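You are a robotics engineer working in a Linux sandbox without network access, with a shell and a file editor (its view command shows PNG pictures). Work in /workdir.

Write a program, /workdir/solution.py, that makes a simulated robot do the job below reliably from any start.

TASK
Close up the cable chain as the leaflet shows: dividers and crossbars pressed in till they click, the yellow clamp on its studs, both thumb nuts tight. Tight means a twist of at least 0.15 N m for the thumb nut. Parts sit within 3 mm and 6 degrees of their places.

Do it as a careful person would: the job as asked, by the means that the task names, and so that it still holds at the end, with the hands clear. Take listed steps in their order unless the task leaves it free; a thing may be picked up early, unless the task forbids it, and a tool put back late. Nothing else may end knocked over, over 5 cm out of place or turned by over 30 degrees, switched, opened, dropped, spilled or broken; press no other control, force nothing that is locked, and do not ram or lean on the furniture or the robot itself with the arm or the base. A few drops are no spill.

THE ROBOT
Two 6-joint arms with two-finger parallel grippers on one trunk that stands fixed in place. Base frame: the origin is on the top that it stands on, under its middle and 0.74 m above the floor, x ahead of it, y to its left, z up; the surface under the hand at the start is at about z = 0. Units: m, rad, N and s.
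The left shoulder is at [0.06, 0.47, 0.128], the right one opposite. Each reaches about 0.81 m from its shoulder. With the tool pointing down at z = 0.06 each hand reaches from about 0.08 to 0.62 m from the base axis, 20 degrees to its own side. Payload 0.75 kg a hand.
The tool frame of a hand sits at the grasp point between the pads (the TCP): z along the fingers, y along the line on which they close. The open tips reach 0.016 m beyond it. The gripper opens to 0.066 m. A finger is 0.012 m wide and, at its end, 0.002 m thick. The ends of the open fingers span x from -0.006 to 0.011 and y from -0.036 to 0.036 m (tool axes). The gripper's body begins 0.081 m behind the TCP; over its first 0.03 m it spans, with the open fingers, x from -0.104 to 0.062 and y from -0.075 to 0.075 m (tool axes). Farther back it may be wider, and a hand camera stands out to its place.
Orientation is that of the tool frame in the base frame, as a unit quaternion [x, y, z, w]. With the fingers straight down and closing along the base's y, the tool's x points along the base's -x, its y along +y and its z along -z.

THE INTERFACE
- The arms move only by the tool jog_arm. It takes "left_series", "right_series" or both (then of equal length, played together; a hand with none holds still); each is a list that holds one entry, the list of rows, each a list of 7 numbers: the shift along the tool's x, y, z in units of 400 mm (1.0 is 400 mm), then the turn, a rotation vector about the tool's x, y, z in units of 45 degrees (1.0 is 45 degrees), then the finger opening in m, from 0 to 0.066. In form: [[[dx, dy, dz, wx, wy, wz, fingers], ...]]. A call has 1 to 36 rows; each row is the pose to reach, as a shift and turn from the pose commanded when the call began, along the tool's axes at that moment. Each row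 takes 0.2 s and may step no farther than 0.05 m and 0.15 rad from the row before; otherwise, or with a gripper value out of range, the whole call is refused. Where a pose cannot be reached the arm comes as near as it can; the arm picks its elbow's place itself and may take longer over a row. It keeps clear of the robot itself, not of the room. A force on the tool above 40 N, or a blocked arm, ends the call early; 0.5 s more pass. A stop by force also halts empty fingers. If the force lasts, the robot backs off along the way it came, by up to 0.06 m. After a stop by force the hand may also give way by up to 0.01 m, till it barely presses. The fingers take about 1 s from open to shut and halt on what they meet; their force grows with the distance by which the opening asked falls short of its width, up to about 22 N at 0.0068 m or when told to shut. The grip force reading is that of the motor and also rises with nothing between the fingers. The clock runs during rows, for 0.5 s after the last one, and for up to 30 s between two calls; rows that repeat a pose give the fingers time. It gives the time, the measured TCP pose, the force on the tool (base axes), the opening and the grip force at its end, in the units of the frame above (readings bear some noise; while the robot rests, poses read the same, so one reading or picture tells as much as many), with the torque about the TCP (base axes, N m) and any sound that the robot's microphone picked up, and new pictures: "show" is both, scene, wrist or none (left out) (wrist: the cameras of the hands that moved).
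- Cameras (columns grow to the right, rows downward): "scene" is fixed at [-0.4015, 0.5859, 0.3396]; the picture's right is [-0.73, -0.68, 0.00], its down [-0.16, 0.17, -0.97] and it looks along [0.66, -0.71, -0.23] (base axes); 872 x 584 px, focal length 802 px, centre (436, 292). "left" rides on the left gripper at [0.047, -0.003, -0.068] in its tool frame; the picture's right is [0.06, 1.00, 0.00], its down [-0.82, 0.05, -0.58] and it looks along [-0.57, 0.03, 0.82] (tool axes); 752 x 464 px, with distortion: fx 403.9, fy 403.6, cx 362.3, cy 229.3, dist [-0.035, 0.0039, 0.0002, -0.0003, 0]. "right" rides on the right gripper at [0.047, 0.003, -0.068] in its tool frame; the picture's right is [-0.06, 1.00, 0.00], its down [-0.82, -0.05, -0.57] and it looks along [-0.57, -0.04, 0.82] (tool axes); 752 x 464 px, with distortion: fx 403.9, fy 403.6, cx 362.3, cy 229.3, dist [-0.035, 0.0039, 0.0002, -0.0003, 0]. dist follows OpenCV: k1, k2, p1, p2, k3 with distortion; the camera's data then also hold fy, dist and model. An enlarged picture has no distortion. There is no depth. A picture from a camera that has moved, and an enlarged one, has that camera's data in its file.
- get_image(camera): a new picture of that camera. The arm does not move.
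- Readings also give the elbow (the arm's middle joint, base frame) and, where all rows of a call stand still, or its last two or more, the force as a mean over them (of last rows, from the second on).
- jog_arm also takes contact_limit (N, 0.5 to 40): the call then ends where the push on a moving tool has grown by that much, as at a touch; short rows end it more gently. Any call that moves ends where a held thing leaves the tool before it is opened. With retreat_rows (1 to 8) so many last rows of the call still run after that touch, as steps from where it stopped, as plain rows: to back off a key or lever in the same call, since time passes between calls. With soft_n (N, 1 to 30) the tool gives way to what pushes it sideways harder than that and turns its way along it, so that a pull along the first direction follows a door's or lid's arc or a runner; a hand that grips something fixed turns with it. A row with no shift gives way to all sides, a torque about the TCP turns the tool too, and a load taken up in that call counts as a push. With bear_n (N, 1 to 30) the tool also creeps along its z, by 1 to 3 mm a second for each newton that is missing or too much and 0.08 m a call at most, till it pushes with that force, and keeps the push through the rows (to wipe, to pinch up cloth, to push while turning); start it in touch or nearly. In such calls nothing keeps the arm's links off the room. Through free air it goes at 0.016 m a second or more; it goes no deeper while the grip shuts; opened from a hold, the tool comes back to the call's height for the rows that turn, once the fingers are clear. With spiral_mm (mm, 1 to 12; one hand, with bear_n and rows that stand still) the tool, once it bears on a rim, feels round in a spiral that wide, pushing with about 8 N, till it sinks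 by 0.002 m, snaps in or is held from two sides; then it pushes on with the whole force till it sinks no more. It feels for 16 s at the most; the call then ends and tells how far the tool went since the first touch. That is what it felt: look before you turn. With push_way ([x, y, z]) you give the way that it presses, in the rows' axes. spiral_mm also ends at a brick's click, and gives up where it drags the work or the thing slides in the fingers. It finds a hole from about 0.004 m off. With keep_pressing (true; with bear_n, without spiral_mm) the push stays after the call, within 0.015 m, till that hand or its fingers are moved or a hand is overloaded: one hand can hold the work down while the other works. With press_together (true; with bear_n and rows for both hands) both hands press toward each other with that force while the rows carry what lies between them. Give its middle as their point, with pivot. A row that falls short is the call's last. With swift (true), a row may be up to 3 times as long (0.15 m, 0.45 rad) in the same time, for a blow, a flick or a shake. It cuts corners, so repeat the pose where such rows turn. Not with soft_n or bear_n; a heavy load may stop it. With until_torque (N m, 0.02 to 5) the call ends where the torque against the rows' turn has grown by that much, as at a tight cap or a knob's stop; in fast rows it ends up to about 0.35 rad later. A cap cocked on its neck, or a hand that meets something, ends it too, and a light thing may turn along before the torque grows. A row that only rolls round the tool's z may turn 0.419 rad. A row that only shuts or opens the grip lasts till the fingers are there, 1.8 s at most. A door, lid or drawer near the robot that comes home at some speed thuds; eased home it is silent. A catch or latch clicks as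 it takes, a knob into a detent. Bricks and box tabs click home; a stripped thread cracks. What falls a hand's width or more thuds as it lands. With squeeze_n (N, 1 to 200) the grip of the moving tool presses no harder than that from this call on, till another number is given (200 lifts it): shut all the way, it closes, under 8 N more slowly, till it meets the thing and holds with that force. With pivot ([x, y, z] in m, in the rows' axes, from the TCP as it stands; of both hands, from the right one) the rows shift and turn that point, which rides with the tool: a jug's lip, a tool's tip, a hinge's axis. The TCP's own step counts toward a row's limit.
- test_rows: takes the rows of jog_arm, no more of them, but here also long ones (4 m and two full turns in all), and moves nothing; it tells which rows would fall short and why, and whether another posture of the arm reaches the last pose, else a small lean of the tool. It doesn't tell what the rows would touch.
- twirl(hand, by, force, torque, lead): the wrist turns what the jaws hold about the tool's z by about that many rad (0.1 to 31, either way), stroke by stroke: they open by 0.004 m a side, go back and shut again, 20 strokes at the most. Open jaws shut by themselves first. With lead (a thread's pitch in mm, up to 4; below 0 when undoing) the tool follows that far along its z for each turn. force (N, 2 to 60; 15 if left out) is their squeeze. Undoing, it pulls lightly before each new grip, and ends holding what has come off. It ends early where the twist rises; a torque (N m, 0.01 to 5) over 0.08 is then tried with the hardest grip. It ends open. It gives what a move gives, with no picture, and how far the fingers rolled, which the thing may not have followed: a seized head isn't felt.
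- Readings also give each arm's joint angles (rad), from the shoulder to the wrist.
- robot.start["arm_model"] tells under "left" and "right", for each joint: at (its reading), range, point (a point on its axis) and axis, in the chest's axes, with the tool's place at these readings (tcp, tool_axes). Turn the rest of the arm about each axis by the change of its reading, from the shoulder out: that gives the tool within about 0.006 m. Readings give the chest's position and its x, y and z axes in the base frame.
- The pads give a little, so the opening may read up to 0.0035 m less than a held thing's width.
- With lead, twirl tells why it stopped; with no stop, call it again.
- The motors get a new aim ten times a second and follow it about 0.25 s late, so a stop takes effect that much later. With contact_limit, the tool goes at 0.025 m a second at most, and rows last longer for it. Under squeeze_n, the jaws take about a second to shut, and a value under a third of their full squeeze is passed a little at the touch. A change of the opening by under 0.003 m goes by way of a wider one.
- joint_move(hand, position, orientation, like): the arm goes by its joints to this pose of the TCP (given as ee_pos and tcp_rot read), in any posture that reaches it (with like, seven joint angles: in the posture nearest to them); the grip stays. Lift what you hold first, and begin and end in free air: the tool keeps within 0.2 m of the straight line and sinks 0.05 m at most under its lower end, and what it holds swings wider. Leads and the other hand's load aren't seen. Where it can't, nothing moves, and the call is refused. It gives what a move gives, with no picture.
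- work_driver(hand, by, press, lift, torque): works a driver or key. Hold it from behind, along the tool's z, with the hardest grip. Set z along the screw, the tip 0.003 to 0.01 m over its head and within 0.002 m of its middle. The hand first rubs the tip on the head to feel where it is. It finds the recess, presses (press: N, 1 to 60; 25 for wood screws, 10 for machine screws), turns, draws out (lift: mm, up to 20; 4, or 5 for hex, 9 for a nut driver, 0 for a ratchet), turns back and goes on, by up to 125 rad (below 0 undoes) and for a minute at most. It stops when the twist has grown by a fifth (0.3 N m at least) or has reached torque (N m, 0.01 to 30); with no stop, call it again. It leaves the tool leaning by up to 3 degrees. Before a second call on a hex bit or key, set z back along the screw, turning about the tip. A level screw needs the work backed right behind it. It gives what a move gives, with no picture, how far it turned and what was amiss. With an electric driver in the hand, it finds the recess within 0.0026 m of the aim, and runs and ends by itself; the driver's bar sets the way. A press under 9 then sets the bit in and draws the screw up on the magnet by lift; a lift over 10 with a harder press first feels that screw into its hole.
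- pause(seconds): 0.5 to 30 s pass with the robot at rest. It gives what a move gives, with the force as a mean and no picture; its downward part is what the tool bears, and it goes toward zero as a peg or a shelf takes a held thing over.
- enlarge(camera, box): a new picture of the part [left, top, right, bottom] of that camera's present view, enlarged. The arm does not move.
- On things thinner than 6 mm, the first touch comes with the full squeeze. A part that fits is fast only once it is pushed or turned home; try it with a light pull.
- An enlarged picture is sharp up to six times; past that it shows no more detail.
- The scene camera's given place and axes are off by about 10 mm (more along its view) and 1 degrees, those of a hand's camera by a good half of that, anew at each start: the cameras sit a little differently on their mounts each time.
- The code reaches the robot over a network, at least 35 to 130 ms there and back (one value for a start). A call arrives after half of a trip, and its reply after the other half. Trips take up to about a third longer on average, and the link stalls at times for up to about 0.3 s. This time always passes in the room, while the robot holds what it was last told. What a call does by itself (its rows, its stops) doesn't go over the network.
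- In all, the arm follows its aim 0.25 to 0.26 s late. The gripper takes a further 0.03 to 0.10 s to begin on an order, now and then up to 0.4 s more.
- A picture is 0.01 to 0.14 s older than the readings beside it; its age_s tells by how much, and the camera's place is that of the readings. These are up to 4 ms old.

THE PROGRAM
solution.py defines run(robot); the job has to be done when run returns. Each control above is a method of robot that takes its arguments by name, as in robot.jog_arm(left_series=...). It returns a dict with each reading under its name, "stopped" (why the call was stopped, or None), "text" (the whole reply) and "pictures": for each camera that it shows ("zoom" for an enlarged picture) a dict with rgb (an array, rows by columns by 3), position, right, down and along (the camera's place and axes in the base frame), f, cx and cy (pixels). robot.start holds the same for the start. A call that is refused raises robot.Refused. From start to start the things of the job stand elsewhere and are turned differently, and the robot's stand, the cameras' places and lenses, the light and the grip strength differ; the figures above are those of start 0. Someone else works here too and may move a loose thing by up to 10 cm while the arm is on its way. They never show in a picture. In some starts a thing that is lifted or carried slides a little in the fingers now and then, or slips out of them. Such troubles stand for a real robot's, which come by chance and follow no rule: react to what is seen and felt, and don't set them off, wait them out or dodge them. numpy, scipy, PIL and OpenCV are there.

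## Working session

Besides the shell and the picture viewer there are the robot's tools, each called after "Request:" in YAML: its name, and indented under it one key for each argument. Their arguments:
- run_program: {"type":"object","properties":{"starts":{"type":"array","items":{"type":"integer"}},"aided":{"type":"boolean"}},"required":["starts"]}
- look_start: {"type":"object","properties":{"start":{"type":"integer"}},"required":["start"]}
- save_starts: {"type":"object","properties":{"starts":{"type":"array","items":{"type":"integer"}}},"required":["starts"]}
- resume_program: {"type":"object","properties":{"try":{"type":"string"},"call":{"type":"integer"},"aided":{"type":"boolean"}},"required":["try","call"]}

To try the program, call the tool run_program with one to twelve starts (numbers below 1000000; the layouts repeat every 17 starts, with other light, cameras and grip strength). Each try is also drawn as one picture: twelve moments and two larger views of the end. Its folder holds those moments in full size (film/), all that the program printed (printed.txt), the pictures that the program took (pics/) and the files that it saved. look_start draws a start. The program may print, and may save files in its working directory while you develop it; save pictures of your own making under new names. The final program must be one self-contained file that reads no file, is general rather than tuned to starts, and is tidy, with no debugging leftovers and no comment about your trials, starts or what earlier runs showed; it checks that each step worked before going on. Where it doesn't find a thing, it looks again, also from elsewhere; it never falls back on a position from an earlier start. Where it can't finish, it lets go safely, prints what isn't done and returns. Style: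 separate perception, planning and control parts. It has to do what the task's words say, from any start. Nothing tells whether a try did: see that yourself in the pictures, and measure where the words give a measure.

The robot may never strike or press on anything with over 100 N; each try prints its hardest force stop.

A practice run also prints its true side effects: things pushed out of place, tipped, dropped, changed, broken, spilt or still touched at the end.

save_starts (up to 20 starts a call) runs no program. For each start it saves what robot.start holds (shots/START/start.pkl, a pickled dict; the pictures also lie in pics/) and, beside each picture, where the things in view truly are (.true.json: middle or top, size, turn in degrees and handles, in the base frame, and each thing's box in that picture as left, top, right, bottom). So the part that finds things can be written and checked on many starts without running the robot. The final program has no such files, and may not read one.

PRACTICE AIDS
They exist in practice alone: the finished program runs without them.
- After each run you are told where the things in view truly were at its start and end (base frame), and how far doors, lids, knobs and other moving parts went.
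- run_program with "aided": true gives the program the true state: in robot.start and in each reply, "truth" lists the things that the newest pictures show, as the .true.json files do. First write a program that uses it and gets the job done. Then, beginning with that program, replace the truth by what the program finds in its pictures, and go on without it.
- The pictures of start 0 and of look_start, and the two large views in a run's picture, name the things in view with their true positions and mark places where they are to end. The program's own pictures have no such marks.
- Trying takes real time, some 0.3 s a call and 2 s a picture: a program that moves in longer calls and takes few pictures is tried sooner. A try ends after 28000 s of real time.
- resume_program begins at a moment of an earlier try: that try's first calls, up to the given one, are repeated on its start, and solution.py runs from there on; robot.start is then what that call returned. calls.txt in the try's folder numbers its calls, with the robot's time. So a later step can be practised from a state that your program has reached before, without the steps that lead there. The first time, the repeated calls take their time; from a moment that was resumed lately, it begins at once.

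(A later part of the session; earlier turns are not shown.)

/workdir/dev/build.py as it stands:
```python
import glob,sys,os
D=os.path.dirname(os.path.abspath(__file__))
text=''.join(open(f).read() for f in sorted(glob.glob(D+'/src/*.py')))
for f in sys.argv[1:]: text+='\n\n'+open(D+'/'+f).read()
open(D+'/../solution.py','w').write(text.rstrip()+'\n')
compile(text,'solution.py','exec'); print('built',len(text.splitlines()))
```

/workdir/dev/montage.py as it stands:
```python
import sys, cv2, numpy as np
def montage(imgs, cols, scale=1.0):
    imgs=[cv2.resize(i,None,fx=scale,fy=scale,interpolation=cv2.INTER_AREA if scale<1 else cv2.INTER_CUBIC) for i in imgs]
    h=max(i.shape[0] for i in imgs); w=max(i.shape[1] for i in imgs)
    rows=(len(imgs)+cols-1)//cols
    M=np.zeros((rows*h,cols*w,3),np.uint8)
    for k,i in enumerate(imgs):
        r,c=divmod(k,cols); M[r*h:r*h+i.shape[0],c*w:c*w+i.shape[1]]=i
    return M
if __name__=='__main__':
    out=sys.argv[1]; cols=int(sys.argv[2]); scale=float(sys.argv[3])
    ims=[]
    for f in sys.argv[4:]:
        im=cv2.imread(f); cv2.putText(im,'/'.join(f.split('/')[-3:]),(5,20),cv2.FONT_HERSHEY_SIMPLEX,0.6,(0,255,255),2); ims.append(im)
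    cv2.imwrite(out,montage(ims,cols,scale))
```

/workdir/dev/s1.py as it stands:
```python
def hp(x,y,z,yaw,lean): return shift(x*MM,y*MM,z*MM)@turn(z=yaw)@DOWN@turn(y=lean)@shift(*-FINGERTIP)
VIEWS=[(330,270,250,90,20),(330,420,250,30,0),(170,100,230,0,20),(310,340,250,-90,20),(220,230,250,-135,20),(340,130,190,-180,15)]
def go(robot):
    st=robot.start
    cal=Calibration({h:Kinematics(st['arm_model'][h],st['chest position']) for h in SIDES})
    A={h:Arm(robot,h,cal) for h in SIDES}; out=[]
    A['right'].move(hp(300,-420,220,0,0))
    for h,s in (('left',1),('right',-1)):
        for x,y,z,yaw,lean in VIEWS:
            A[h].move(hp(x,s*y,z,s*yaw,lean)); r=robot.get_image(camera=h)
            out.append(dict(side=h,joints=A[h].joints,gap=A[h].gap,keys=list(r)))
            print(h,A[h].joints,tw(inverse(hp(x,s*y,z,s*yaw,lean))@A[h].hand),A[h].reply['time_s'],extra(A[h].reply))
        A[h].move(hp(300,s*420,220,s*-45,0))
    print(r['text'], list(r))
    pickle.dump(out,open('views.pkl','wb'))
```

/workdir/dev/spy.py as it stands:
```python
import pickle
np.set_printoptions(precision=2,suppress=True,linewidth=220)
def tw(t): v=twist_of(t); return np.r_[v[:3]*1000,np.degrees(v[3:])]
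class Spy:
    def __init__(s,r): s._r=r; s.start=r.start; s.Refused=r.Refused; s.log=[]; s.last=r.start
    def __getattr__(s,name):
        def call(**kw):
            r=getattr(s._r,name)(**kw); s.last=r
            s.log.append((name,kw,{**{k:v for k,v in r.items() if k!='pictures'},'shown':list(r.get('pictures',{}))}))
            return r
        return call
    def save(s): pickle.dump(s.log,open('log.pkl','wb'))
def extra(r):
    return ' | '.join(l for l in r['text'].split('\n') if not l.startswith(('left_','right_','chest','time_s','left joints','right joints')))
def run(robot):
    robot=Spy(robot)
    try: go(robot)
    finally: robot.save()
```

Request:
run_program:
  starts: [102,103,104,105,106,107,108,109,110]

```text
start 102: the program ran to its end; ended at 50 s after 27 calls; force stops 0; side effects: none; picture: runs/029_start102/film.png
truly, at the start (base frame, m): hose clamp middle [0.254, -0.441, 0.009], turned -126.0 degrees; hose divider middle [0.205, 0.085, 0.026], turned 0.0 degrees; hose divider middle [0.205, 0.041, 0.026], turned 0.0 degrees; hose divider middle [0.205, -0.003, 0.026], turned 0.0 degrees; hose divider middle [0.205, -0.047, 0.026], turned 0.0 degrees; hose divider middle [0.205, -0.091, 0.026], turned 0.0 degrees; hose divider middle [0.205, -0.135, 0.026], turned 0.0 degrees; crossbar middle [0.136, 0.229, 0.004], turned 34.0 degrees; crossbar middle [0.216, 0.307, 0.012], turned 2.0 degrees; crossbar middle [0.26, 0.23, 0.009], turned -2.0 degrees; crossbar middle [0.352, 0.308, 0.012], turned -1.0 degrees; crossbar middle [0.43, 0.242, 0.009], turned 2.0 degrees; thumb nut middle [0.453, -0.04, 0.008], turned 101.0 degrees; thumb nut middle [0.411, -0.265, 0.009], turned -167.0 degrees; cable chain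 leaflet middle [0.596, -0.009, 0.133], turned -87.0 degrees
truly, at the end (base frame, m): hose clamp middle [0.254, -0.441, 0.009], turned -126.0 degrees; hose divider middle [0.205, 0.085, 0.026], turned 0.0 degrees; hose divider middle [0.205, 0.041, 0.026], turned 0.0 degrees; hose divider middle [0.205, -0.003, 0.026], turned 0.0 degrees; hose divider middle [0.205, -0.047, 0.026], turned 0.0 degrees; hose divider middle [0.205, -0.091, 0.026], turned 0.0 degrees; hose divider middle [0.205, -0.135, 0.026], turned 0.0 degrees; crossbar middle [0.136, 0.229, 0.004], turned 34.0 degrees; crossbar middle [0.216, 0.307, 0.012], turned 2.0 degrees; crossbar middle [0.26, 0.23, 0.009], turned -2.0 degrees; crossbar middle [0.352, 0.308, 0.012], turned -1.0 degrees; crossbar middle [0.43, 0.242, 0.009], turned 2.0 degrees; thumb nut middle [0.453, -0.04, 0.008], turned 101.0 degrees; thumb nut middle [0.411, -0.265, 0.009], turned -167.0 degrees
left [ 0.42 -0.22  1.72  0.33  1.48  1.98] [-0.79  1.09 -4.71  0.58  1.    0.35] 5.8 
left [ 0.16 -0.28  1.74  0.02  1.68  0.69] [ 1.76  3.02 -0.26  0.8   0.33 -0.27] 8.8 
left [1.13 0.2  1.3  0.3  1.79 1.17] [ 0.89 -4.4   5.5  -1.02 -1.01 -0.16] 11.8 
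left [ 0.69 -0.13  1.62 -0.27  1.85 -0.93] [ 0.7  -1.68 -2.79 -0.41 -0.63 -0.05] 15.7 
left [ 1.24 -0.18  1.68 -0.33  1.78 -1.17] [ 1.84 -6.21 -3.14 -0.76  0.13 -0.21] 18.1 
left [ 1.    0.18  1.46 -0.23  1.37 -2.12] [-0.66  2.98  8.95  0.98 -0.26  0.19] 20.5 
right [ 0.43 -0.19  1.71  0.32  1.48  1.99] [-1.31  2.44  5.38  0.72 -0.37 -0.  ] 30.0 
right [ 0.17 -0.28  1.73  0.    1.68  0.7 ] [ 1.47 -1.58 -2.02 -0.5  -0.33  0.15] 33.0 
right [1.11 0.2  1.31 0.3  1.79 1.15] [-3.96  0.9   3.94  1.   -0.41  0.3 ] 36.0 
right [ 0.69 -0.12  1.62 -0.27  1.85 -0.93] [ 0.49  2.14 -2.37  0.2  -0.65  0.03] 39.9 
right [ 1.23 -0.18  1.67 -0.33  1.78 -1.17] [ 2.68  4.75 -2.8   0.69  0.1   0.14] 42.3 
right [ 0.99  0.19  1.46 -0.23  1.38 -2.12] [-0.14 -2.67  9.03 -1.08 -0.34 -0.21] 44.7 
taken ['stopped', 'text', 'taken', 'pictures']

start 103: the program ran to its end; ended at 51 s after 27 calls; force stops 0; side effects: none; picture: runs/029_start103/film.png
truly, at the start (base frame, m): hose clamp middle [0.099, -0.282, 0.009], turned -81.0 degrees; hose divider middle [0.205, 0.135, 0.026], turned 0.0 degrees; hose divider middle [0.205, 0.091, 0.026], turned 0.0 degrees; hose divider middle [0.205, 0.047, 0.026], turned 0.0 degrees; hose divider middle [0.205, 0.003, 0.026], turned 0.0 degrees; hose divider middle [0.205, -0.041, 0.026], turned 0.0 degrees; hose divider middle [0.205, -0.085, 0.026], turned 0.0 degrees; crossbar middle [0.139, 0.337, 0.004], turned 14.0 degrees; crossbar middle [0.248, 0.358, 0.012], turned 0.0 degrees; crossbar middle [0.3, 0.352, 0.012], turned 1.0 degrees; crossbar middle [0.467, 0.308, 0.004], turned -27.0 degrees; crossbar middle [0.392, 0.355, 0.012], turned -2.0 degrees; thumb nut middle [0.382, -0.298, 0.008], turned 81.0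 degrees; thumb nut middle [0.27, -0.269, 0.008], turned -156.0 degrees; cable chain leaflet middle [0.558, -0.044, 0.133], turned -90.0 degrees
truly, at the end (base frame, m): hose clamp middle [0.099, -0.282, 0.009], turned -81.0 degrees; hose divider middle [0.205, 0.135, 0.026], turned 0.0 degrees; hose divider middle [0.205, 0.091, 0.026], turned 0.0 degrees; hose divider middle [0.205, 0.047, 0.026], turned 0.0 degrees; hose divider middle [0.205, 0.003, 0.026], turned 0.0 degrees; hose divider middle [0.205, -0.041, 0.026], turned 0.0 degrees; hose divider middle [0.205, -0.085, 0.026], turned 0.0 degrees; crossbar middle [0.139, 0.337, 0.004], turned 14.0 degrees; crossbar middle [0.248, 0.358, 0.012], turned 0.0 degrees; crossbar middle [0.3, 0.352, 0.012], turned 1.0 degrees; crossbar middle [0.467, 0.308, 0.004], turned -27.0 degrees; crossbar middle [0.392, 0.355, 0.012], turned -2.0 degrees; thumb nut middle [0.382, -0.298, 0.008], turned 81.0 degrees; thumb nut middle [0.27, -0.269, 0.008], turned -156.0 degrees
left [ 0.42 -0.22  1.72  0.33  1.48  1.98] [-1.4  -0.02 -2.67  0.53  0.78  0.05] 5.8 
left [ 0.16 -0.28  1.74  0.02  1.68  0.69] [ 1.92  2.23 -0.69  0.75  0.44 -0.01] 8.9 
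left [1.12 0.19 1.32 0.3  1.78 1.17] [ 1.68 -0.82  4.27 -0.82 -0.91 -0.3 ] 11.9 
left [ 0.69 -0.12  1.62 -0.27  1.85 -0.93] [ 0.6  -1.3  -2.26 -0.11 -0.85  0.07] 15.8 
left [ 1.23 -0.17  1.66 -0.33  1.78 -1.17] [ 1.96 -2.49 -4.05 -0.79  0.22 -0.37] 18.3 
left [ 0.99  0.18  1.46 -0.23  1.37 -2.12] [ 0.96  3.89  8.26  0.61 -0.19  0.31] 20.7 
right [ 0.43 -0.2   1.71  0.32  1.49  2.  ] [ 1.52  0.11  0.96  0.48 -0.17  0.01] 30.2 
right [ 0.17 -0.28  1.74  0.01  1.68  0.7 ] [ 1.87 -1.48 -1.18 -0.49 -0.02  0.11] 33.4 
right [1.11 0.2  1.31 0.3  1.79 1.16] [-2.31  1.58  4.49  0.95 -0.62  0.41] 36.5 
right [ 0.69 -0.12  1.62 -0.27  1.86 -0.93] [ 1.17  2.4  -2.77 -0.14 -0.39  0.08] 40.4 
right [ 1.23 -0.17  1.67 -0.33  1.78 -1.17] [ 2.14  3.56 -2.54  0.72  0.19  0.3 ] 42.9 
right [ 0.99  0.18  1.46 -0.22  1.38 -2.12] [-0.2  -2.53  5.96 -0.86 -0.51 -0.22] 45.3 
taken ['stopped', 'text', 'taken', 'pictures']

start 104: the program ran to its end; ended at 51 s after 27 calls; force stops 0; side effects: none; picture: runs/029_start104/film.png
truly, at the start (base frame, m): hose clamp middle [0.102, -0.281, 0.009], turned -128.0 degrees; hose divider middle [0.155, 0.085, 0.026], turned 0.0 degrees; hose divider middle [0.155, 0.041, 0.026], turned 0.0 degrees; hose divider middle [0.155, -0.003, 0.026], turned 0.0 degrees; hose divider middle [0.155, -0.047, 0.026], turned 0.0 degrees; hose divider middle [0.155, -0.091, 0.026], turned 0.0 degrees; hose divider middle [0.155, -0.135, 0.026], turned 0.0 degrees; crossbar middle [0.085, 0.262, 0.004], turned 25.0 degrees; crossbar middle [0.198, 0.308, 0.012], turned 0.0 degrees; crossbar middle [0.25, 0.302, 0.012], turned 1.0 degrees; crossbar middle [0.302, 0.308, 0.012], turned -1.0 degrees; crossbar middle [0.424, 0.336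, 0.004], turned 1.0 degrees; thumb nut middle [0.308, -0.37, 0.008], turned -35.0 degrees; thumb nut middle [0.213, -0.124, 0.008], turned -129.0 degrees; cable chain leaflet middle [0.526, -0.025, 0.133], turned -88.0 degrees
truly, at the end (base frame, m): hose clamp middle [0.102, -0.281, 0.009], turned -128.0 degrees; hose divider middle [0.155, 0.085, 0.026], turned 0.0 degrees; hose divider middle [0.155, 0.041, 0.026], turned 0.0 degrees; hose divider middle [0.155, -0.003, 0.026], turned 0.0 degrees; hose divider middle [0.155, -0.047, 0.026], turned 0.0 degrees; hose divider middle [0.155, -0.091, 0.026], turned 0.0 degrees; hose divider middle [0.155, -0.135, 0.026], turned 0.0 degrees; crossbar middle [0.085, 0.262, 0.004], turned 25.0 degrees; crossbar middle [0.198, 0.308, 0.012], turned 0.0 degrees; crossbar middle [0.25, 0.302, 0.012], turned 1.0 degrees; crossbar middle [0.302, 0.308, 0.012], turned -1.0 degrees; crossbar middle [0.424, 0.336, 0.004], turned 1.0 degrees; thumb nut middle [0.308, -0.37, 0.008], turned -35.0 degrees; thumb nut middle [0.213, -0.124, 0.008], turned -129.0 degrees
left [ 0.42 -0.23  1.73  0.33  1.49  1.98] [-1.97  3.51 -5.36  0.55  0.71  0.21] 5.8 
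left [ 0.16 -0.28  1.73  0.02  1.68  0.68] [ 0.48  3.01 -0.65  0.83  0.5   0.08] 8.9 
left [1.12 0.2  1.32 0.3  1.78 1.17] [ 1.1  -3.2   6.4  -0.81 -0.91 -0.27] 11.9 
left [ 0.69 -0.12  1.61 -0.28  1.85 -0.93] [ 0.9  -0.93 -3.81 -0.37 -0.59 -0.04] 15.8 
left [ 1.23 -0.18  1.68 -0.33  1.77 -1.17] [ 2.6  -5.47 -3.07 -0.96  0.01 -0.09] 18.3 
left [ 1.    0.18  1.46 -0.22  1.37 -2.12] [-1.22  3.89  7.26  0.54 -0.48  0.16] 20.7 
right [ 0.42 -0.19  1.72  0.32  1.48  1.98] [-2.53  3.68  3.43  0.25 -0.17 -0.03] 30.2 
right [ 0.17 -0.27  1.73  0.01  1.68  0.7 ] [ 0.69 -0.91  0.26 -0.47  0.3   0.39] 33.3 
right [1.12 0.21 1.3  0.3  1.8  1.17] [ 0.7   3.73  3.42  1.06 -0.54  0.29] 36.4 
right [ 0.69 -0.13  1.63 -0.27  1.85 -0.93] [ 1.99  2.03 -1.83  0.23 -0.62  0.  ] 40.2 
right [ 1.24 -0.17  1.67 -0.33  1.78 -1.17] [-0.04  4.31 -2.99  0.66  0.24  0.07] 42.7 
right [ 0.99  0.17  1.48 -0.23  1.37 -2.12] [-0.9   0.5   7.02 -0.68 -0.33 -0.18] 45.1 
taken ['stopped', 'text', 'taken', 'pictures']

start 105: the program ran to its end; ended at 51 s after 27 calls; force stops 0; side effects: none; picture: runs/029_start105/film.png
truly, at the start (base frame, m): hose clamp middle [0.388, -0.376, 0.009], turned -56.0 degrees; hose divider middle [0.255, 0.135, 0.026], turned 0.0 degrees; hose divider middle [0.255, 0.091, 0.026], turned 0.0 degrees; hose divider middle [0.255, 0.047, 0.026], turned 0.0 degrees; hose divider middle [0.255, 0.003, 0.026], turned 0.0 degrees; hose divider middle [0.255, -0.041, 0.026], turned 0.0 degrees; hose divider middle [0.255, -0.085, 0.026], turned 0.0 degrees; crossbar middle [0.175, 0.319, 0.004], turned -36.0 degrees; crossbar middle [0.298, 0.358, 0.012], turned 0.0 degrees; crossbar middle [0.34, 0.355, 0.012], turned 2.0 degrees; crossbar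 middle [0.402, 0.358, 0.012], turned -1.0 degrees; crossbar middle [0.541, 0.312, 0.004], turned 9.0 degrees; cable chain leaflet middle [0.607, -0.024, 0.133], turned -92.0 degrees
truly, at the end (base frame, m): hose clamp middle [0.388, -0.376, 0.009], turned -56.0 degrees; hose divider middle [0.255, 0.135, 0.026], turned 0.0 degrees; hose divider middle [0.255, 0.091, 0.026], turned 0.0 degrees; hose divider middle [0.255, 0.047, 0.026], turned 0.0 degrees; hose divider middle [0.255, 0.003, 0.026], turned 0.0 degrees; hose divider middle [0.255, -0.041, 0.026], turned 0.0 degrees; hose divider middle [0.255, -0.085, 0.026], turned 0.0 degrees; crossbar middle [0.175, 0.319, 0.004], turned -36.0 degrees; crossbar middle [0.298, 0.358, 0.012], turned 0.0 degrees; crossbar middle [0.34, 0.355, 0.012], turned 2.0 degrees; crossbar middle [0.402, 0.358, 0.012], turned -1.0 degrees; crossbar middle [0.541, 0.312, 0.004], turned 9.0 degrees; thumb nut middle [0.136, 0.046, 0.008], turned -122.0 degrees; thumb nut middle [0.162, -0.077, 0.008], turned 117.0 degrees
left [ 0.42 -0.22  1.72  0.32  1.48  1.99] [ 0.01  1.6  -6.08  0.79  0.72  0.19] 6.4 
left [ 0.17 -0.28  1.74  0.01  1.68  0.69] [ 2.08  2.28 -0.41  0.79  0.21 -0.28] 9.4 
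left [1.12 0.21 1.31 0.3  1.78 1.16] [-2.1  -3.63  6.97 -1.04 -0.53 -0.18] 12.5 
left [ 0.69 -0.13  1.62 -0.27  1.85 -0.93] [ 0.62 -1.6  -2.28 -0.33 -0.56 -0.25] 16.3 
left [ 1.23 -0.18  1.68 -0.33  1.78 -1.17] [ 3.23 -5.94 -2.62 -0.52 -0.02 -0.13] 18.7 
left [ 0.99  0.19  1.46 -0.23  1.37 -2.12] [ 0.21  2.99  9.18  0.87 -0.39  0.15] 21.2 
right [ 0.43 -0.19  1.71  0.32  1.49  2.  ] [ 1.63  0.4   2.13  0.72 -0.12  0.22] 30.8 
right [ 0.17 -0.28  1.73  0.01  1.68  0.69] [ 2.79 -1.1  -2.07 -0.78  0.28 -0.35] 33.9 
right [1.11 0.2  1.31 0.3  1.79 1.16] [-2.42  1.29  4.96  1.06 -0.57  0.45] 36.9 
right [ 0.69 -0.13  1.63 -0.27  1.85 -0.92] [ 1.27  4.39 -2.76  0.28 -0.78  0.22] 40.7 
right [ 1.24 -0.18  1.67 -0.33  1.77 -1.17] [ 0.88  3.98 -4.28  1.16 -0.03  0.19] 43.2 
right [ 0.99  0.19  1.46 -0.23  1.38 -2.12] [ 1.07 -2.78  8.6  -0.97 -0.4   0.01] 45.6 
taken ['stopped', 'text', 'taken', 'pictures']

start 106: the program ran to its end; ended at 53 s after 27 calls; force stops 0; side effects: none; picture: runs/029_start106/film.png
truly, at the start (base frame, m): hose clamp middle [0.427, -0.059, 0.009], turned 0.0 degrees; hose divider middle [0.205, 0.135, 0.026], turned 0.0 degrees; hose divider middle [0.205, 0.091, 0.026], turned 0.0 degrees; hose divider middle [0.205, 0.047, 0.026], turned 0.0 degrees; hose divider middle [0.205, 0.003, 0.026], turned 0.0 degrees; hose divider middle [0.205, -0.041, 0.026], turned 0.0 degrees; hose divider middle [0.205, -0.085, 0.026], turned 0.0 degrees; crossbar middle [0.259, 0.356, 0.012], turned 0.0 degrees; crossbar middle [0.306, 0.356, 0.012], turned -2.0 degrees; crossbar middle [0.352, 0.358, 0.012], turned -1.0 degrees; crossbar middle [0.476, 0.34, 0.004], turned -10.0 degrees; thumb nut middle [0.292, -0.293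, 0.008], turned -153.0 degrees; thumb nut middle [0.118, -0.039, 0.008], turned -16.0 degrees; cable chain leaflet middle [0.591, -0.024, 0.133], turned -90.0 degrees
truly, at the end (base frame, m): hose clamp middle [0.427, -0.059, 0.009], turned 0.0 degrees; hose divider middle [0.205, 0.135, 0.026], turned 0.0 degrees; hose divider middle [0.205, 0.091, 0.026], turned 0.0 degrees; hose divider middle [0.205, 0.047, 0.026], turned 0.0 degrees; hose divider middle [0.205, 0.003, 0.026], turned 0.0 degrees; hose divider middle [0.205, -0.041, 0.026], turned 0.0 degrees; hose divider middle [0.205, -0.085, 0.026], turned 0.0 degrees; crossbar middle [0.126, 0.343, 0.004], turned 11.0 degrees; crossbar middle [0.259, 0.356, 0.012], turned 0.0 degrees; crossbar middle [0.306, 0.356, 0.012], turned -2.0 degrees; crossbar middle [0.352, 0.358, 0.012], turned -1.0 degrees; crossbar middle [0.476, 0.34, 0.004], turned -10.0 degrees; thumb nut middle [0.292, -0.293, 0.008], turned -153.0 degrees; thumb nut middle [0.118, -0.039, 0.008], turned -16.0 degrees
left [ 0.42 -0.22  1.72  0.33  1.49  1.98] [-0.41  1.81 -4.12  0.25  0.68  0.32] 6.5 
left [ 0.17 -0.28  1.74  0.01  1.67  0.69] [ 1.12  1.88 -1.    0.9  -0.11 -0.1 ] 9.7 
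left [1.12 0.2  1.32 0.3  1.78 1.16] [-1.48 -1.96  5.35 -0.73 -0.91 -0.67] 12.9 
left [ 0.69 -0.12  1.62 -0.27  1.85 -0.94] [ 1.14 -1.47 -2.07 -0.05 -0.57  0.08] 17.1 
left [ 1.24 -0.18  1.68 -0.33  1.78 -1.16] [ 1.65 -5.5  -2.89 -0.76  0.23 -0.43] 19.8 
left [ 0.99  0.19  1.45 -0.22  1.38 -2.12] [ 1.05  2.89  7.04  0.98 -0.56  0.22] 22.4 
right [ 0.43 -0.19  1.71  0.32  1.49  2.  ] [-1.72  0.87  3.79  0.83 -0.41  0.29] 32.1 
right [ 0.17 -0.28  1.73  0.01  1.68  0.7 ] [ 1.83 -1.4  -2.37 -0.56 -0.1  -0.02] 35.3 
right [1.12 0.2  1.31 0.3  1.79 1.16] [-1.34  1.68  4.38  0.81 -0.82  0.21] 38.5 
right [ 0.69 -0.12  1.62 -0.27  1.85 -0.93] [ 0.84  2.05 -3.19  0.27 -0.59  0.2 ] 42.5 
right [ 1.23 -0.18  1.68 -0.33  1.78 -1.17] [ 3.17  5.25 -2.75  0.69  0.1   0.28] 45.2 
right [ 0.99  0.18  1.46 -0.22  1.37 -2.11] [-1.35 -2.58  8.16 -0.82 -0.59  0.13] 47.8 
taken ['stopped', 'text', 'taken', 'pictures']

start 107: the program ran to its end; ended at 52 s after 27 calls; force stops 0; side effects: none; picture: runs/029_start107/film.png
truly, at the start (base frame, m): hose clamp middle [0.232, -0.249, 0.009], turned 117.0 degrees; hose divider middle [0.255, 0.085, 0.026], turned 0.0 degrees; hose divider middle [0.255, 0.041, 0.026], turned 0.0 degrees; hose divider middle [0.255, -0.003, 0.026], turned 0.0 degrees; hose divider middle [0.255, -0.047, 0.026], turned 0.0 degrees; hose divider middle [0.255, -0.091, 0.026], turned 0.0 degrees; hose divider middle [0.255, -0.135, 0.026], turned 0.0 degrees; crossbar middle [0.217, 0.213, 0.004], turned 27.0 degrees; crossbar middle [0.303, 0.302, 0.012], turned 0.0 degrees; crossbar middle [0.35, 0.302, 0.012], turned 1.0 degrees; crossbar middle [0.404, 0.306, 0.012], turned 3.0 degrees; crossbar middle [0.484, 0.241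, 0.009], turned 1.0 degrees; thumb nut middle [0.116, 0.025, 0.008], turned 146.0 degrees; thumb nut middle [0.097, -0.238, 0.008], turned -167.0 degrees; cable chain leaflet middle [0.614, -0.098, 0.133], turned -96.0 degrees
truly, at the end (base frame, m): hose clamp middle [0.232, -0.249, 0.009], turned 117.0 degrees; hose divider middle [0.255, 0.085, 0.026], turned 0.0 degrees; hose divider middle [0.255, 0.041, 0.026], turned 0.0 degrees; hose divider middle [0.255, -0.003, 0.026], turned 0.0 degrees; hose divider middle [0.255, -0.047, 0.026], turned 0.0 degrees; hose divider middle [0.255, -0.091, 0.026], turned 0.0 degrees; hose divider middle [0.255, -0.135, 0.026], turned 0.0 degrees; crossbar middle [0.217, 0.213, 0.004], turned 27.0 degrees; crossbar middle [0.303, 0.302, 0.012], turned 0.0 degrees; crossbar middle [0.35, 0.302, 0.012], turned 1.0 degrees; crossbar middle [0.404, 0.306, 0.012], turned 3.0 degrees; crossbar middle [0.484, 0.241, 0.009], turned 1.0 degrees; thumb nut middle [0.116, 0.025, 0.008], turned 146.0 degrees; thumb nut middle [0.097, -0.238, 0.008], turned -167.0 degrees
left [ 0.42 -0.22  1.72  0.33  1.48  1.98] [-1.26  0.59 -3.67  0.45  0.82  0.12] 6.6 
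left [ 0.17 -0.28  1.74  0.01  1.68  0.7 ] [ 1.39  1.19 -0.71  0.6   0.01 -0.29] 9.7 
left [1.11 0.2  1.31 0.3  1.79 1.16] [-2.64 -2.71  3.59 -0.7  -0.6  -0.27] 12.8 
left [ 0.69 -0.13  1.63 -0.28  1.85 -0.93] [ 0.36 -2.42 -2.13 -0.3  -0.38  0.19] 16.6 
left [ 1.23 -0.18  1.68 -0.33  1.77 -1.17] [ 3.87 -5.08 -1.94 -0.71  0.01 -0.51] 19.2 
left [ 1.    0.18  1.46 -0.23  1.37 -2.12] [-0.13  3.36  6.09  0.65 -0.27  0.21] 21.7 
right [ 0.43 -0.2   1.72  0.33  1.48  2.  ] [ 0.83 -1.54  5.09  0.92  0.07  0.11] 31.2 
right [ 0.18 -0.28  1.73  0.01  1.68  0.7 ] [ 2.98  0.26 -1.95 -0.79  0.13 -0.12] 34.3 
right [1.12 0.2  1.31 0.3  1.79 1.16] [-1.4   2.22  5.76  1.18 -0.63  0.35] 37.4 
right [ 0.69 -0.13  1.62 -0.27  1.85 -0.93] [ 1.45  1.77 -3.64  0.4  -0.81  0.32] 41.3 
right [ 1.23 -0.18  1.68 -0.33  1.77 -1.16] [ 2.31  5.5  -2.8   0.85  0.08  0.43] 43.8 
right [ 0.99  0.19  1.45 -0.22  1.38 -2.13] [ 1.06 -3.28  8.26 -0.98 -0.65 -0.29] 46.3 
taken ['stopped', 'text', 'taken', 'pictures']

start 108: the program ran to its end; ended at 51 s after 27 calls; force stops 0; side effects: none; picture: runs/029_start108/film.png
truly, at the start (base frame, m): hose clamp middle [0.238, -0.248, 0.009], turned 5.0 degrees; hose divider middle [0.255, 0.135, 0.026], turned 0.0 degrees; hose divider middle [0.255, 0.091, 0.026], turned 0.0 degrees; hose divider middle [0.255, 0.047, 0.026], turned 0.0 degrees; hose divider middle [0.255, 0.003, 0.026], turned 0.0 degrees; hose divider middle [0.255, -0.041, 0.026], turned 0.0 degrees; hose divider middle [0.255, -0.085, 0.026], turned 0.0 degrees; crossbar middle [0.166, 0.341, 0.004], turned 33.0 degrees; crossbar middle [0.289, 0.357, 0.012], turned 3.0 degrees; crossbar middle [0.35, 0.352, 0.012], turned 1.0 degrees; crossbar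 middle [0.402, 0.354, 0.012], turned -2.0 degrees; crossbar middle [0.53, 0.323, 0.004], turned -17.0 degrees; thumb nut middle [0.296, 0.063, 0.008], turned -90.0 degrees; thumb nut middle [0.314, -0.127, 0.008], turned 20.0 degrees; cable chain leaflet middle [0.598, 0.024, 0.133], turned -84.0 degrees
truly, at the end (base frame, m): hose clamp middle [0.238, -0.248, 0.009], turned 5.0 degrees; hose divider middle [0.255, 0.135, 0.026], turned 0.0 degrees; hose divider middle [0.255, 0.091, 0.026], turned 0.0 degrees; hose divider middle [0.255, 0.047, 0.026], turned 0.0 degrees; hose divider middle [0.255, 0.003, 0.026], turned 0.0 degrees; hose divider middle [0.255, -0.041, 0.026], turned 0.0 degrees; hose divider middle [0.255, -0.085, 0.026], turned 0.0 degrees; crossbar middle [0.166, 0.341, 0.004], turned 33.0 degrees; crossbar middle [0.289, 0.357, 0.012], turned 3.0 degrees; crossbar middle [0.35, 0.352, 0.012], turned 1.0 degrees; crossbar middle [0.402, 0.354, 0.012], turned -2.0 degrees; thumb nut middle [0.296, 0.063, 0.008], turned -90.0 degrees; thumb nut middle [0.314, -0.127, 0.008], turned 20.0 degrees
left [ 0.43 -0.22  1.72  0.32  1.48  1.99] [-0.08  1.44 -4.08  0.69  0.45  0.41] 6.8 
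left [ 0.17 -0.28  1.74  0.01  1.68  0.7 ] [ 1.75  2.74 -0.52  0.53  0.15 -0.27] 9.8 
left [1.11 0.21 1.31 0.3  1.79 1.15] [-2.59 -3.36  6.26 -0.97 -0.59 -0.17] 12.9 
left [ 0.69 -0.13  1.62 -0.27  1.85 -0.93] [ 1.13 -1.94 -3.03 -0.2  -0.69 -0.2 ] 16.8 
left [ 1.23 -0.17  1.68 -0.33  1.77 -1.17] [ 1.77 -4.59 -2.07 -0.72  0.17 -0.18] 19.2 
left [ 0.99  0.19  1.46 -0.22  1.38 -2.12] [ 0.44  2.9   8.51  0.91 -0.61  0.18] 21.6 
right [ 0.42 -0.19  1.71  0.33  1.49  2.  ] [-0.12  0.48  1.72  0.77  0.22  0.45] 31.1 
right [ 0.17 -0.28  1.73  0.01  1.68  0.69] [ 1.61 -1.21 -1.63 -0.9   0.13 -0.21] 34.1 
right [1.12 0.2  1.31 0.3  1.79 1.17] [ 0.4   2.1   4.58  1.21 -0.98  0.35] 37.2 
right [ 0.69 -0.12  1.62 -0.27  1.85 -0.93] [ 0.27  2.23 -1.56  0.1  -0.58  0.16] 41.1 
right [ 1.24 -0.17  1.68 -0.33  1.78 -1.17] [ 1.23  5.5  -3.06  0.67  0.17 -0.09] 43.5 
right [ 0.99  0.18  1.46 -0.22  1.37 -2.12] [ 0.99 -1.79  5.24 -0.34 -0.19 -0.01] 46.0 
taken ['stopped', 'text', 'taken', 'pictures']

start 109: the program ran to its end; ended at 51 s after 27 calls; force stops 0; side effects: none; picture: runs/029_start109/film.png
truly, at the start (base frame, m): hose clamp middle [0.17, -0.343, 0.009], turned 172.0 degrees; hose divider middle [0.205, 0.085, 0.026], turned 0.0 degrees; hose divider middle [0.205, 0.041, 0.026], turned 0.0 degrees; hose divider middle [0.205, -0.003, 0.026], turned 0.0 degrees; hose divider middle [0.205, -0.047, 0.026], turned 0.0 degrees; hose divider middle [0.205, -0.091, 0.026], turned 0.0 degrees; hose divider middle [0.205, -0.135, 0.026], turned 0.0 degrees; crossbar middle [0.085, 0.288, 0.004], turned 6.0 degrees; crossbar middle [0.166, 0.252, 0.01], turned -22.0 degrees; crossbar middle [0.3, 0.302, 0.012], turned 1.0 degrees; crossbar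 middle [0.349, 0.302, 0.012], turned -2.0 degrees; crossbar middle [0.505, 0.307, 0.004], turned -8.0 degrees; thumb nut middle [0.409, -0.367, 0.008], turned -16.0 degrees; thumb nut middle [0.205, -0.22, 0.008], turned 9.0 degrees; cable chain leaflet middle [0.596, -0.077, 0.133], turned -88.0 degrees
truly, at the end (base frame, m): hose clamp middle [0.17, -0.343, 0.009], turned 172.0 degrees; hose divider middle [0.205, 0.085, 0.026], turned 0.0 degrees; hose divider middle [0.205, 0.041, 0.026], turned 0.0 degrees; hose divider middle [0.205, -0.003, 0.026], turned 0.0 degrees; hose divider middle [0.205, -0.047, 0.026], turned 0.0 degrees; hose divider middle [0.205, -0.091, 0.026], turned 0.0 degrees; hose divider middle [0.205, -0.135, 0.026], turned 0.0 degrees; crossbar middle [0.085, 0.288, 0.004], turned 6.0 degrees; crossbar middle [0.166, 0.252, 0.01], turned -22.0 degrees; crossbar middle [0.3, 0.302, 0.012], turned 1.0 degrees; crossbar middle [0.349, 0.302, 0.012], turned -2.0 degrees; crossbar middle [0.505, 0.307, 0.004], turned -8.0 degrees; thumb nut middle [0.409, -0.367, 0.008], turned -16.0 degrees; thumb nut middle [0.205, -0.22, 0.008], turned 9.0 degrees
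left [ 0.42 -0.22  1.72  0.33  1.48  1.99] [-0.11  0.52 -5.18  0.96  0.85  0.25] 5.4 
left [ 0.16 -0.28  1.74  0.02  1.68  0.69] [ 2.42  3.34  0.08  1.05  0.43 -0.24] 8.6 
left [1.13 0.2  1.31 0.3  1.79 1.17] [ 2.17 -2.34  4.25 -1.18 -1.   -0.2 ] 11.8 
left [ 0.69 -0.12  1.62 -0.28  1.85 -0.93] [-0.05 -1.18 -1.93 -0.34 -0.5   0.19] 15.7 
left [ 1.24 -0.18  1.68 -0.33  1.78 -1.16] [ 1.67 -5.31 -3.78 -0.95  0.19 -0.35] 18.2 
left [ 0.99  0.18  1.46 -0.23  1.37 -2.12] [ 0.44  1.89  7.16  0.74 -0.17  0.25] 20.7 
right [ 0.43 -0.19  1.7   0.31  1.49  2.  ] [ 0.25  2.59  2.6   0.44 -0.57 -0.06] 30.3 
right [ 0.18 -0.28  1.74  0.01  1.68  0.7 ] [ 3.33 -1.88 -1.42 -0.62 -0.15 -0.01] 33.4 
right [1.11 0.2  1.32 0.3  1.78 1.15] [-4.69  1.31  6.43  1.   -0.54  0.54] 36.3 
right [ 0.69 -0.13  1.63 -0.27  1.85 -0.93] [ 1.35  2.19 -1.28  0.1  -0.45  0.19] 40.3 
right [ 1.24 -0.17  1.67 -0.33  1.78 -1.16] [ 0.23  3.47 -3.23  0.65  0.03  0.28] 42.8 
right [ 0.99  0.18  1.46 -0.23  1.38 -2.12] [ 1.46 -2.11  7.14 -0.85 -0.29 -0.21] 45.3 
taken ['stopped', 'text', 'taken', 'pictures']

start 110: the program ran to its end; ended at 53 s after 27 calls; force stops 0; side effects: none; picture: runs/029_start110/film.png
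truly, at the start (base frame, m): hose clamp middle [0.12, -0.181, 0.009], turned 62.0 degrees; hose divider middle [0.255, 0.235, 0.026], turned 0.0 degrees; hose divider middle [0.255, 0.191, 0.026], turned 0.0 degrees; hose divider middle [0.255, 0.147, 0.026], turned 0.0 degrees; hose divider middle [0.255, 0.103, 0.026], turned 0.0 degrees; hose divider middle [0.255, 0.059, 0.026], turned 0.0 degrees; hose divider middle [0.255, 0.015, 0.026], turned 0.0 degrees; crossbar middle [0.152, 0.319, 0.004], turned 23.0 degrees; crossbar middle [0.229, 0.392, 0.009], turned -10.0 degrees; crossbar middle [0.349, 0.454, 0.012], turned 2.0 degrees; crossbar middle [0.518, 0.357, 0.004], turned 0.0 degrees; crossbar middle [0.498, 0.493, 0.004], turned 22.0 degrees; thumb nut middle [0.487, 0.09, 0.008], turned -88.0 degrees; thumb nut middle [0.419, -0.237, 0.008], turned -150.0 degrees; cable chain leaflet middle [0.644, 0.1, 0.133], turned -90.0 degrees
truly, at the end (base frame, m): hose clamp middle [0.12, -0.181, 0.009], turned 62.0 degrees; hose divider middle [0.255, 0.235, 0.026], turned 0.0 degrees; hose divider middle [0.255, 0.191, 0.026], turned 0.0 degrees; hose divider middle [0.255, 0.147, 0.026], turned 0.0 degrees; hose divider middle [0.255, 0.103, 0.026], turned 0.0 degrees; hose divider middle [0.255, 0.059, 0.026], turned 0.0 degrees; hose divider middle [0.255, 0.015, 0.026], turned 0.0 degrees; crossbar middle [0.152, 0.319, 0.004], turned 23.0 degrees; crossbar middle [0.229, 0.392, 0.009], turned -10.0 degrees; crossbar middle [0.349, 0.454, 0.012], turned 2.0 degrees; crossbar middle [0.518, 0.357, 0.004], turned 0.0 degrees; crossbar middle [0.498, 0.493, 0.004], turned 22.0 degrees; thumb nut middle [0.487, 0.09, 0.008], turned -88.0 degrees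; thumb nut middle [0.419, -0.237, 0.008], turned -150.0 degrees
left [ 0.43 -0.22  1.72  0.31  1.48  2.  ] [-0.34  1.68 -3.07  0.91 -0.05  0.42] 7.0 
left [ 0.17 -0.28  1.74  0.01  1.68  0.7 ] [ 2.36  2.01 -1.29  0.72  0.27 -0.35] 10.2 
left [1.11 0.22 1.3  0.3  1.8  1.15] [-5.48 -3.05  4.94 -1.27 -0.39 -0.33] 13.3 
left [ 0.7  -0.13  1.63 -0.28  1.85 -0.92] [ 0.68 -2.78 -1.3  -0.49 -0.41 -0.07] 17.4 
left [ 1.23 -0.17  1.68 -0.33  1.78 -1.17] [ 1.9  -5.   -1.6  -0.51  0.33 -0.11] 19.9 
left [ 0.99  0.19  1.45 -0.22  1.38 -2.13] [ 3.05  3.88  8.83  0.72 -0.55  0.22] 22.5 
right [ 0.43 -0.2   1.71  0.33  1.49  1.99] [-0.33  0.4   1.92  0.69  0.13  0.13] 32.0 
right [ 0.17 -0.28  1.74  0.02  1.68  0.69] [ 2.75 -0.72 -1.05 -0.96  0.31 -0.19] 35.1 
right [1.12 0.2  1.31 0.3  1.79 1.17] [ 1.21  2.51  4.69  0.82 -0.81  0.41] 38.3 
right [ 0.69 -0.13  1.63 -0.28  1.85 -0.92] [ 0.94  2.31 -2.56  0.46 -0.6   0.41] 42.2 
right [ 1.24 -0.18  1.68 -0.33  1.78 -1.17] [ 2.96  5.81 -4.36  1.08  0.15  0.36] 44.7 
right [ 0.99  0.19  1.46 -0.22  1.37 -2.12] [-0.16 -3.3   8.46 -0.79 -0.53 -0.05] 47.2 
taken ['stopped', 'text', 'taken', 'pictures']
```

```bash
cd /workdir/dev; sed -i '/print(/d' s1.py; python3 build.py spy.py s1.py; cd ..; python3 dev/montage.py pics/m1.png 3 0.6 runs/029_start102/pics/0{01,02,03,04,05,06}_left.png runs/029_start102/pics/0{07,08,09,10,11,12}_right.png; ls runs/029_start102/pics
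```

```text
built 804
000_left.json
000_left.png
000_right.json
000_right.png
000_scene.json
000_scene.png
004_left.json
004_left.png
006_left.json
006_left.png
009_left.json
009_left.png
011_left.json
011_left.png
014_left.json
014_left.png
016_left.json
016_left.png
020_right.json
020_right.png
023_right.json
023_right.png
025_right.json
025_right.png
028_right.json
028_right.png
030_right.json
030_right.png
032_right.json
032_right.png[ WARN:0@0.012] global loadsave.cpp:275 findDecoder imread_('runs/029_start102/pics/001_left.png'): can't open/read file: check file path/integrity
[ WARN:0@0.014] global loadsave.cpp:275 findDecoder imread_('runs/029_start102/pics/002_left.png'): can't open/read file: check file path/integrity
[ WARN:0@0.014] global loadsave.cpp:275 findDecoder imread_('runs/029_start102/pics/003_left.png'): can't open/read file: check file path/integrity
[ WARN:0@0.027] global loadsave.cpp:275 findDecoder imread_('runs/029_start102/pics/005_left.png'): can't open/read file: check file path/integrity
[ WARN:0@0.039] global loadsave.cpp:275 findDecoder imread_('runs/029_start102/pics/007_right.png'): can't open/read file: check file path/integrity
[ WARN:0@0.040] global loadsave.cpp:275 findDecoder imread_('runs/029_start102/pics/008_right.png'): can't open/read file: check file path/integrity
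[ WARN:0@0.040] global loadsave.cpp:275 findDecoder imread_('runs/029_start102/pics/009_right.png'): can't open/read file: check file path/integrity
[ WARN:0@0.040] global loadsave.cpp:275 findDecoder imread_('runs/029_start102/pics/010_right.png'): can't open/read file: check file path/integrity
[ WARN:0@0.040] global loadsave.cpp:275 findDecoder imread_('runs/029_start102/pics/011_right.png'): can't open/read file: check file path/integrity
[ WARN:0@0.040] global loadsave.cpp:275 findDecoder imread_('runs/029_start102/pics/012_right.png'): can't open/read file: check file path/integrity
Traceback (most recent call last):
  File "/workdir/dev/montage.py", line 15, in <module>
    cv2.imwrite(out,montage(ims,cols,scale))
                    ~~~~~~~^^^^^^^^^^^^^^^^
  File "/workdir/dev/montage.py", line 3, in montage
    imgs=[cv2.resize(i,None,fx=scale,fy=scale,interpolation=cv2.INTER_AREA if scale<1 else cv2.INTER_CUBIC) for i in imgs]
          ~~~~~~~~~~^^^^^^^^^^^^^^^^^^^^^^^^^^^^^^^^^^^^^^^^^^^^^^^^^^^^^^^^^^^^^^^^^^^^^^^^^^^^^^^^^^^^^^^
cv2.error: OpenCV(4.12.0) /io/opencv/modules/imgproc/src/resize.cpp:4208: error: (-215:Assertion failed) !ssize.empty() in function 'resize'
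```

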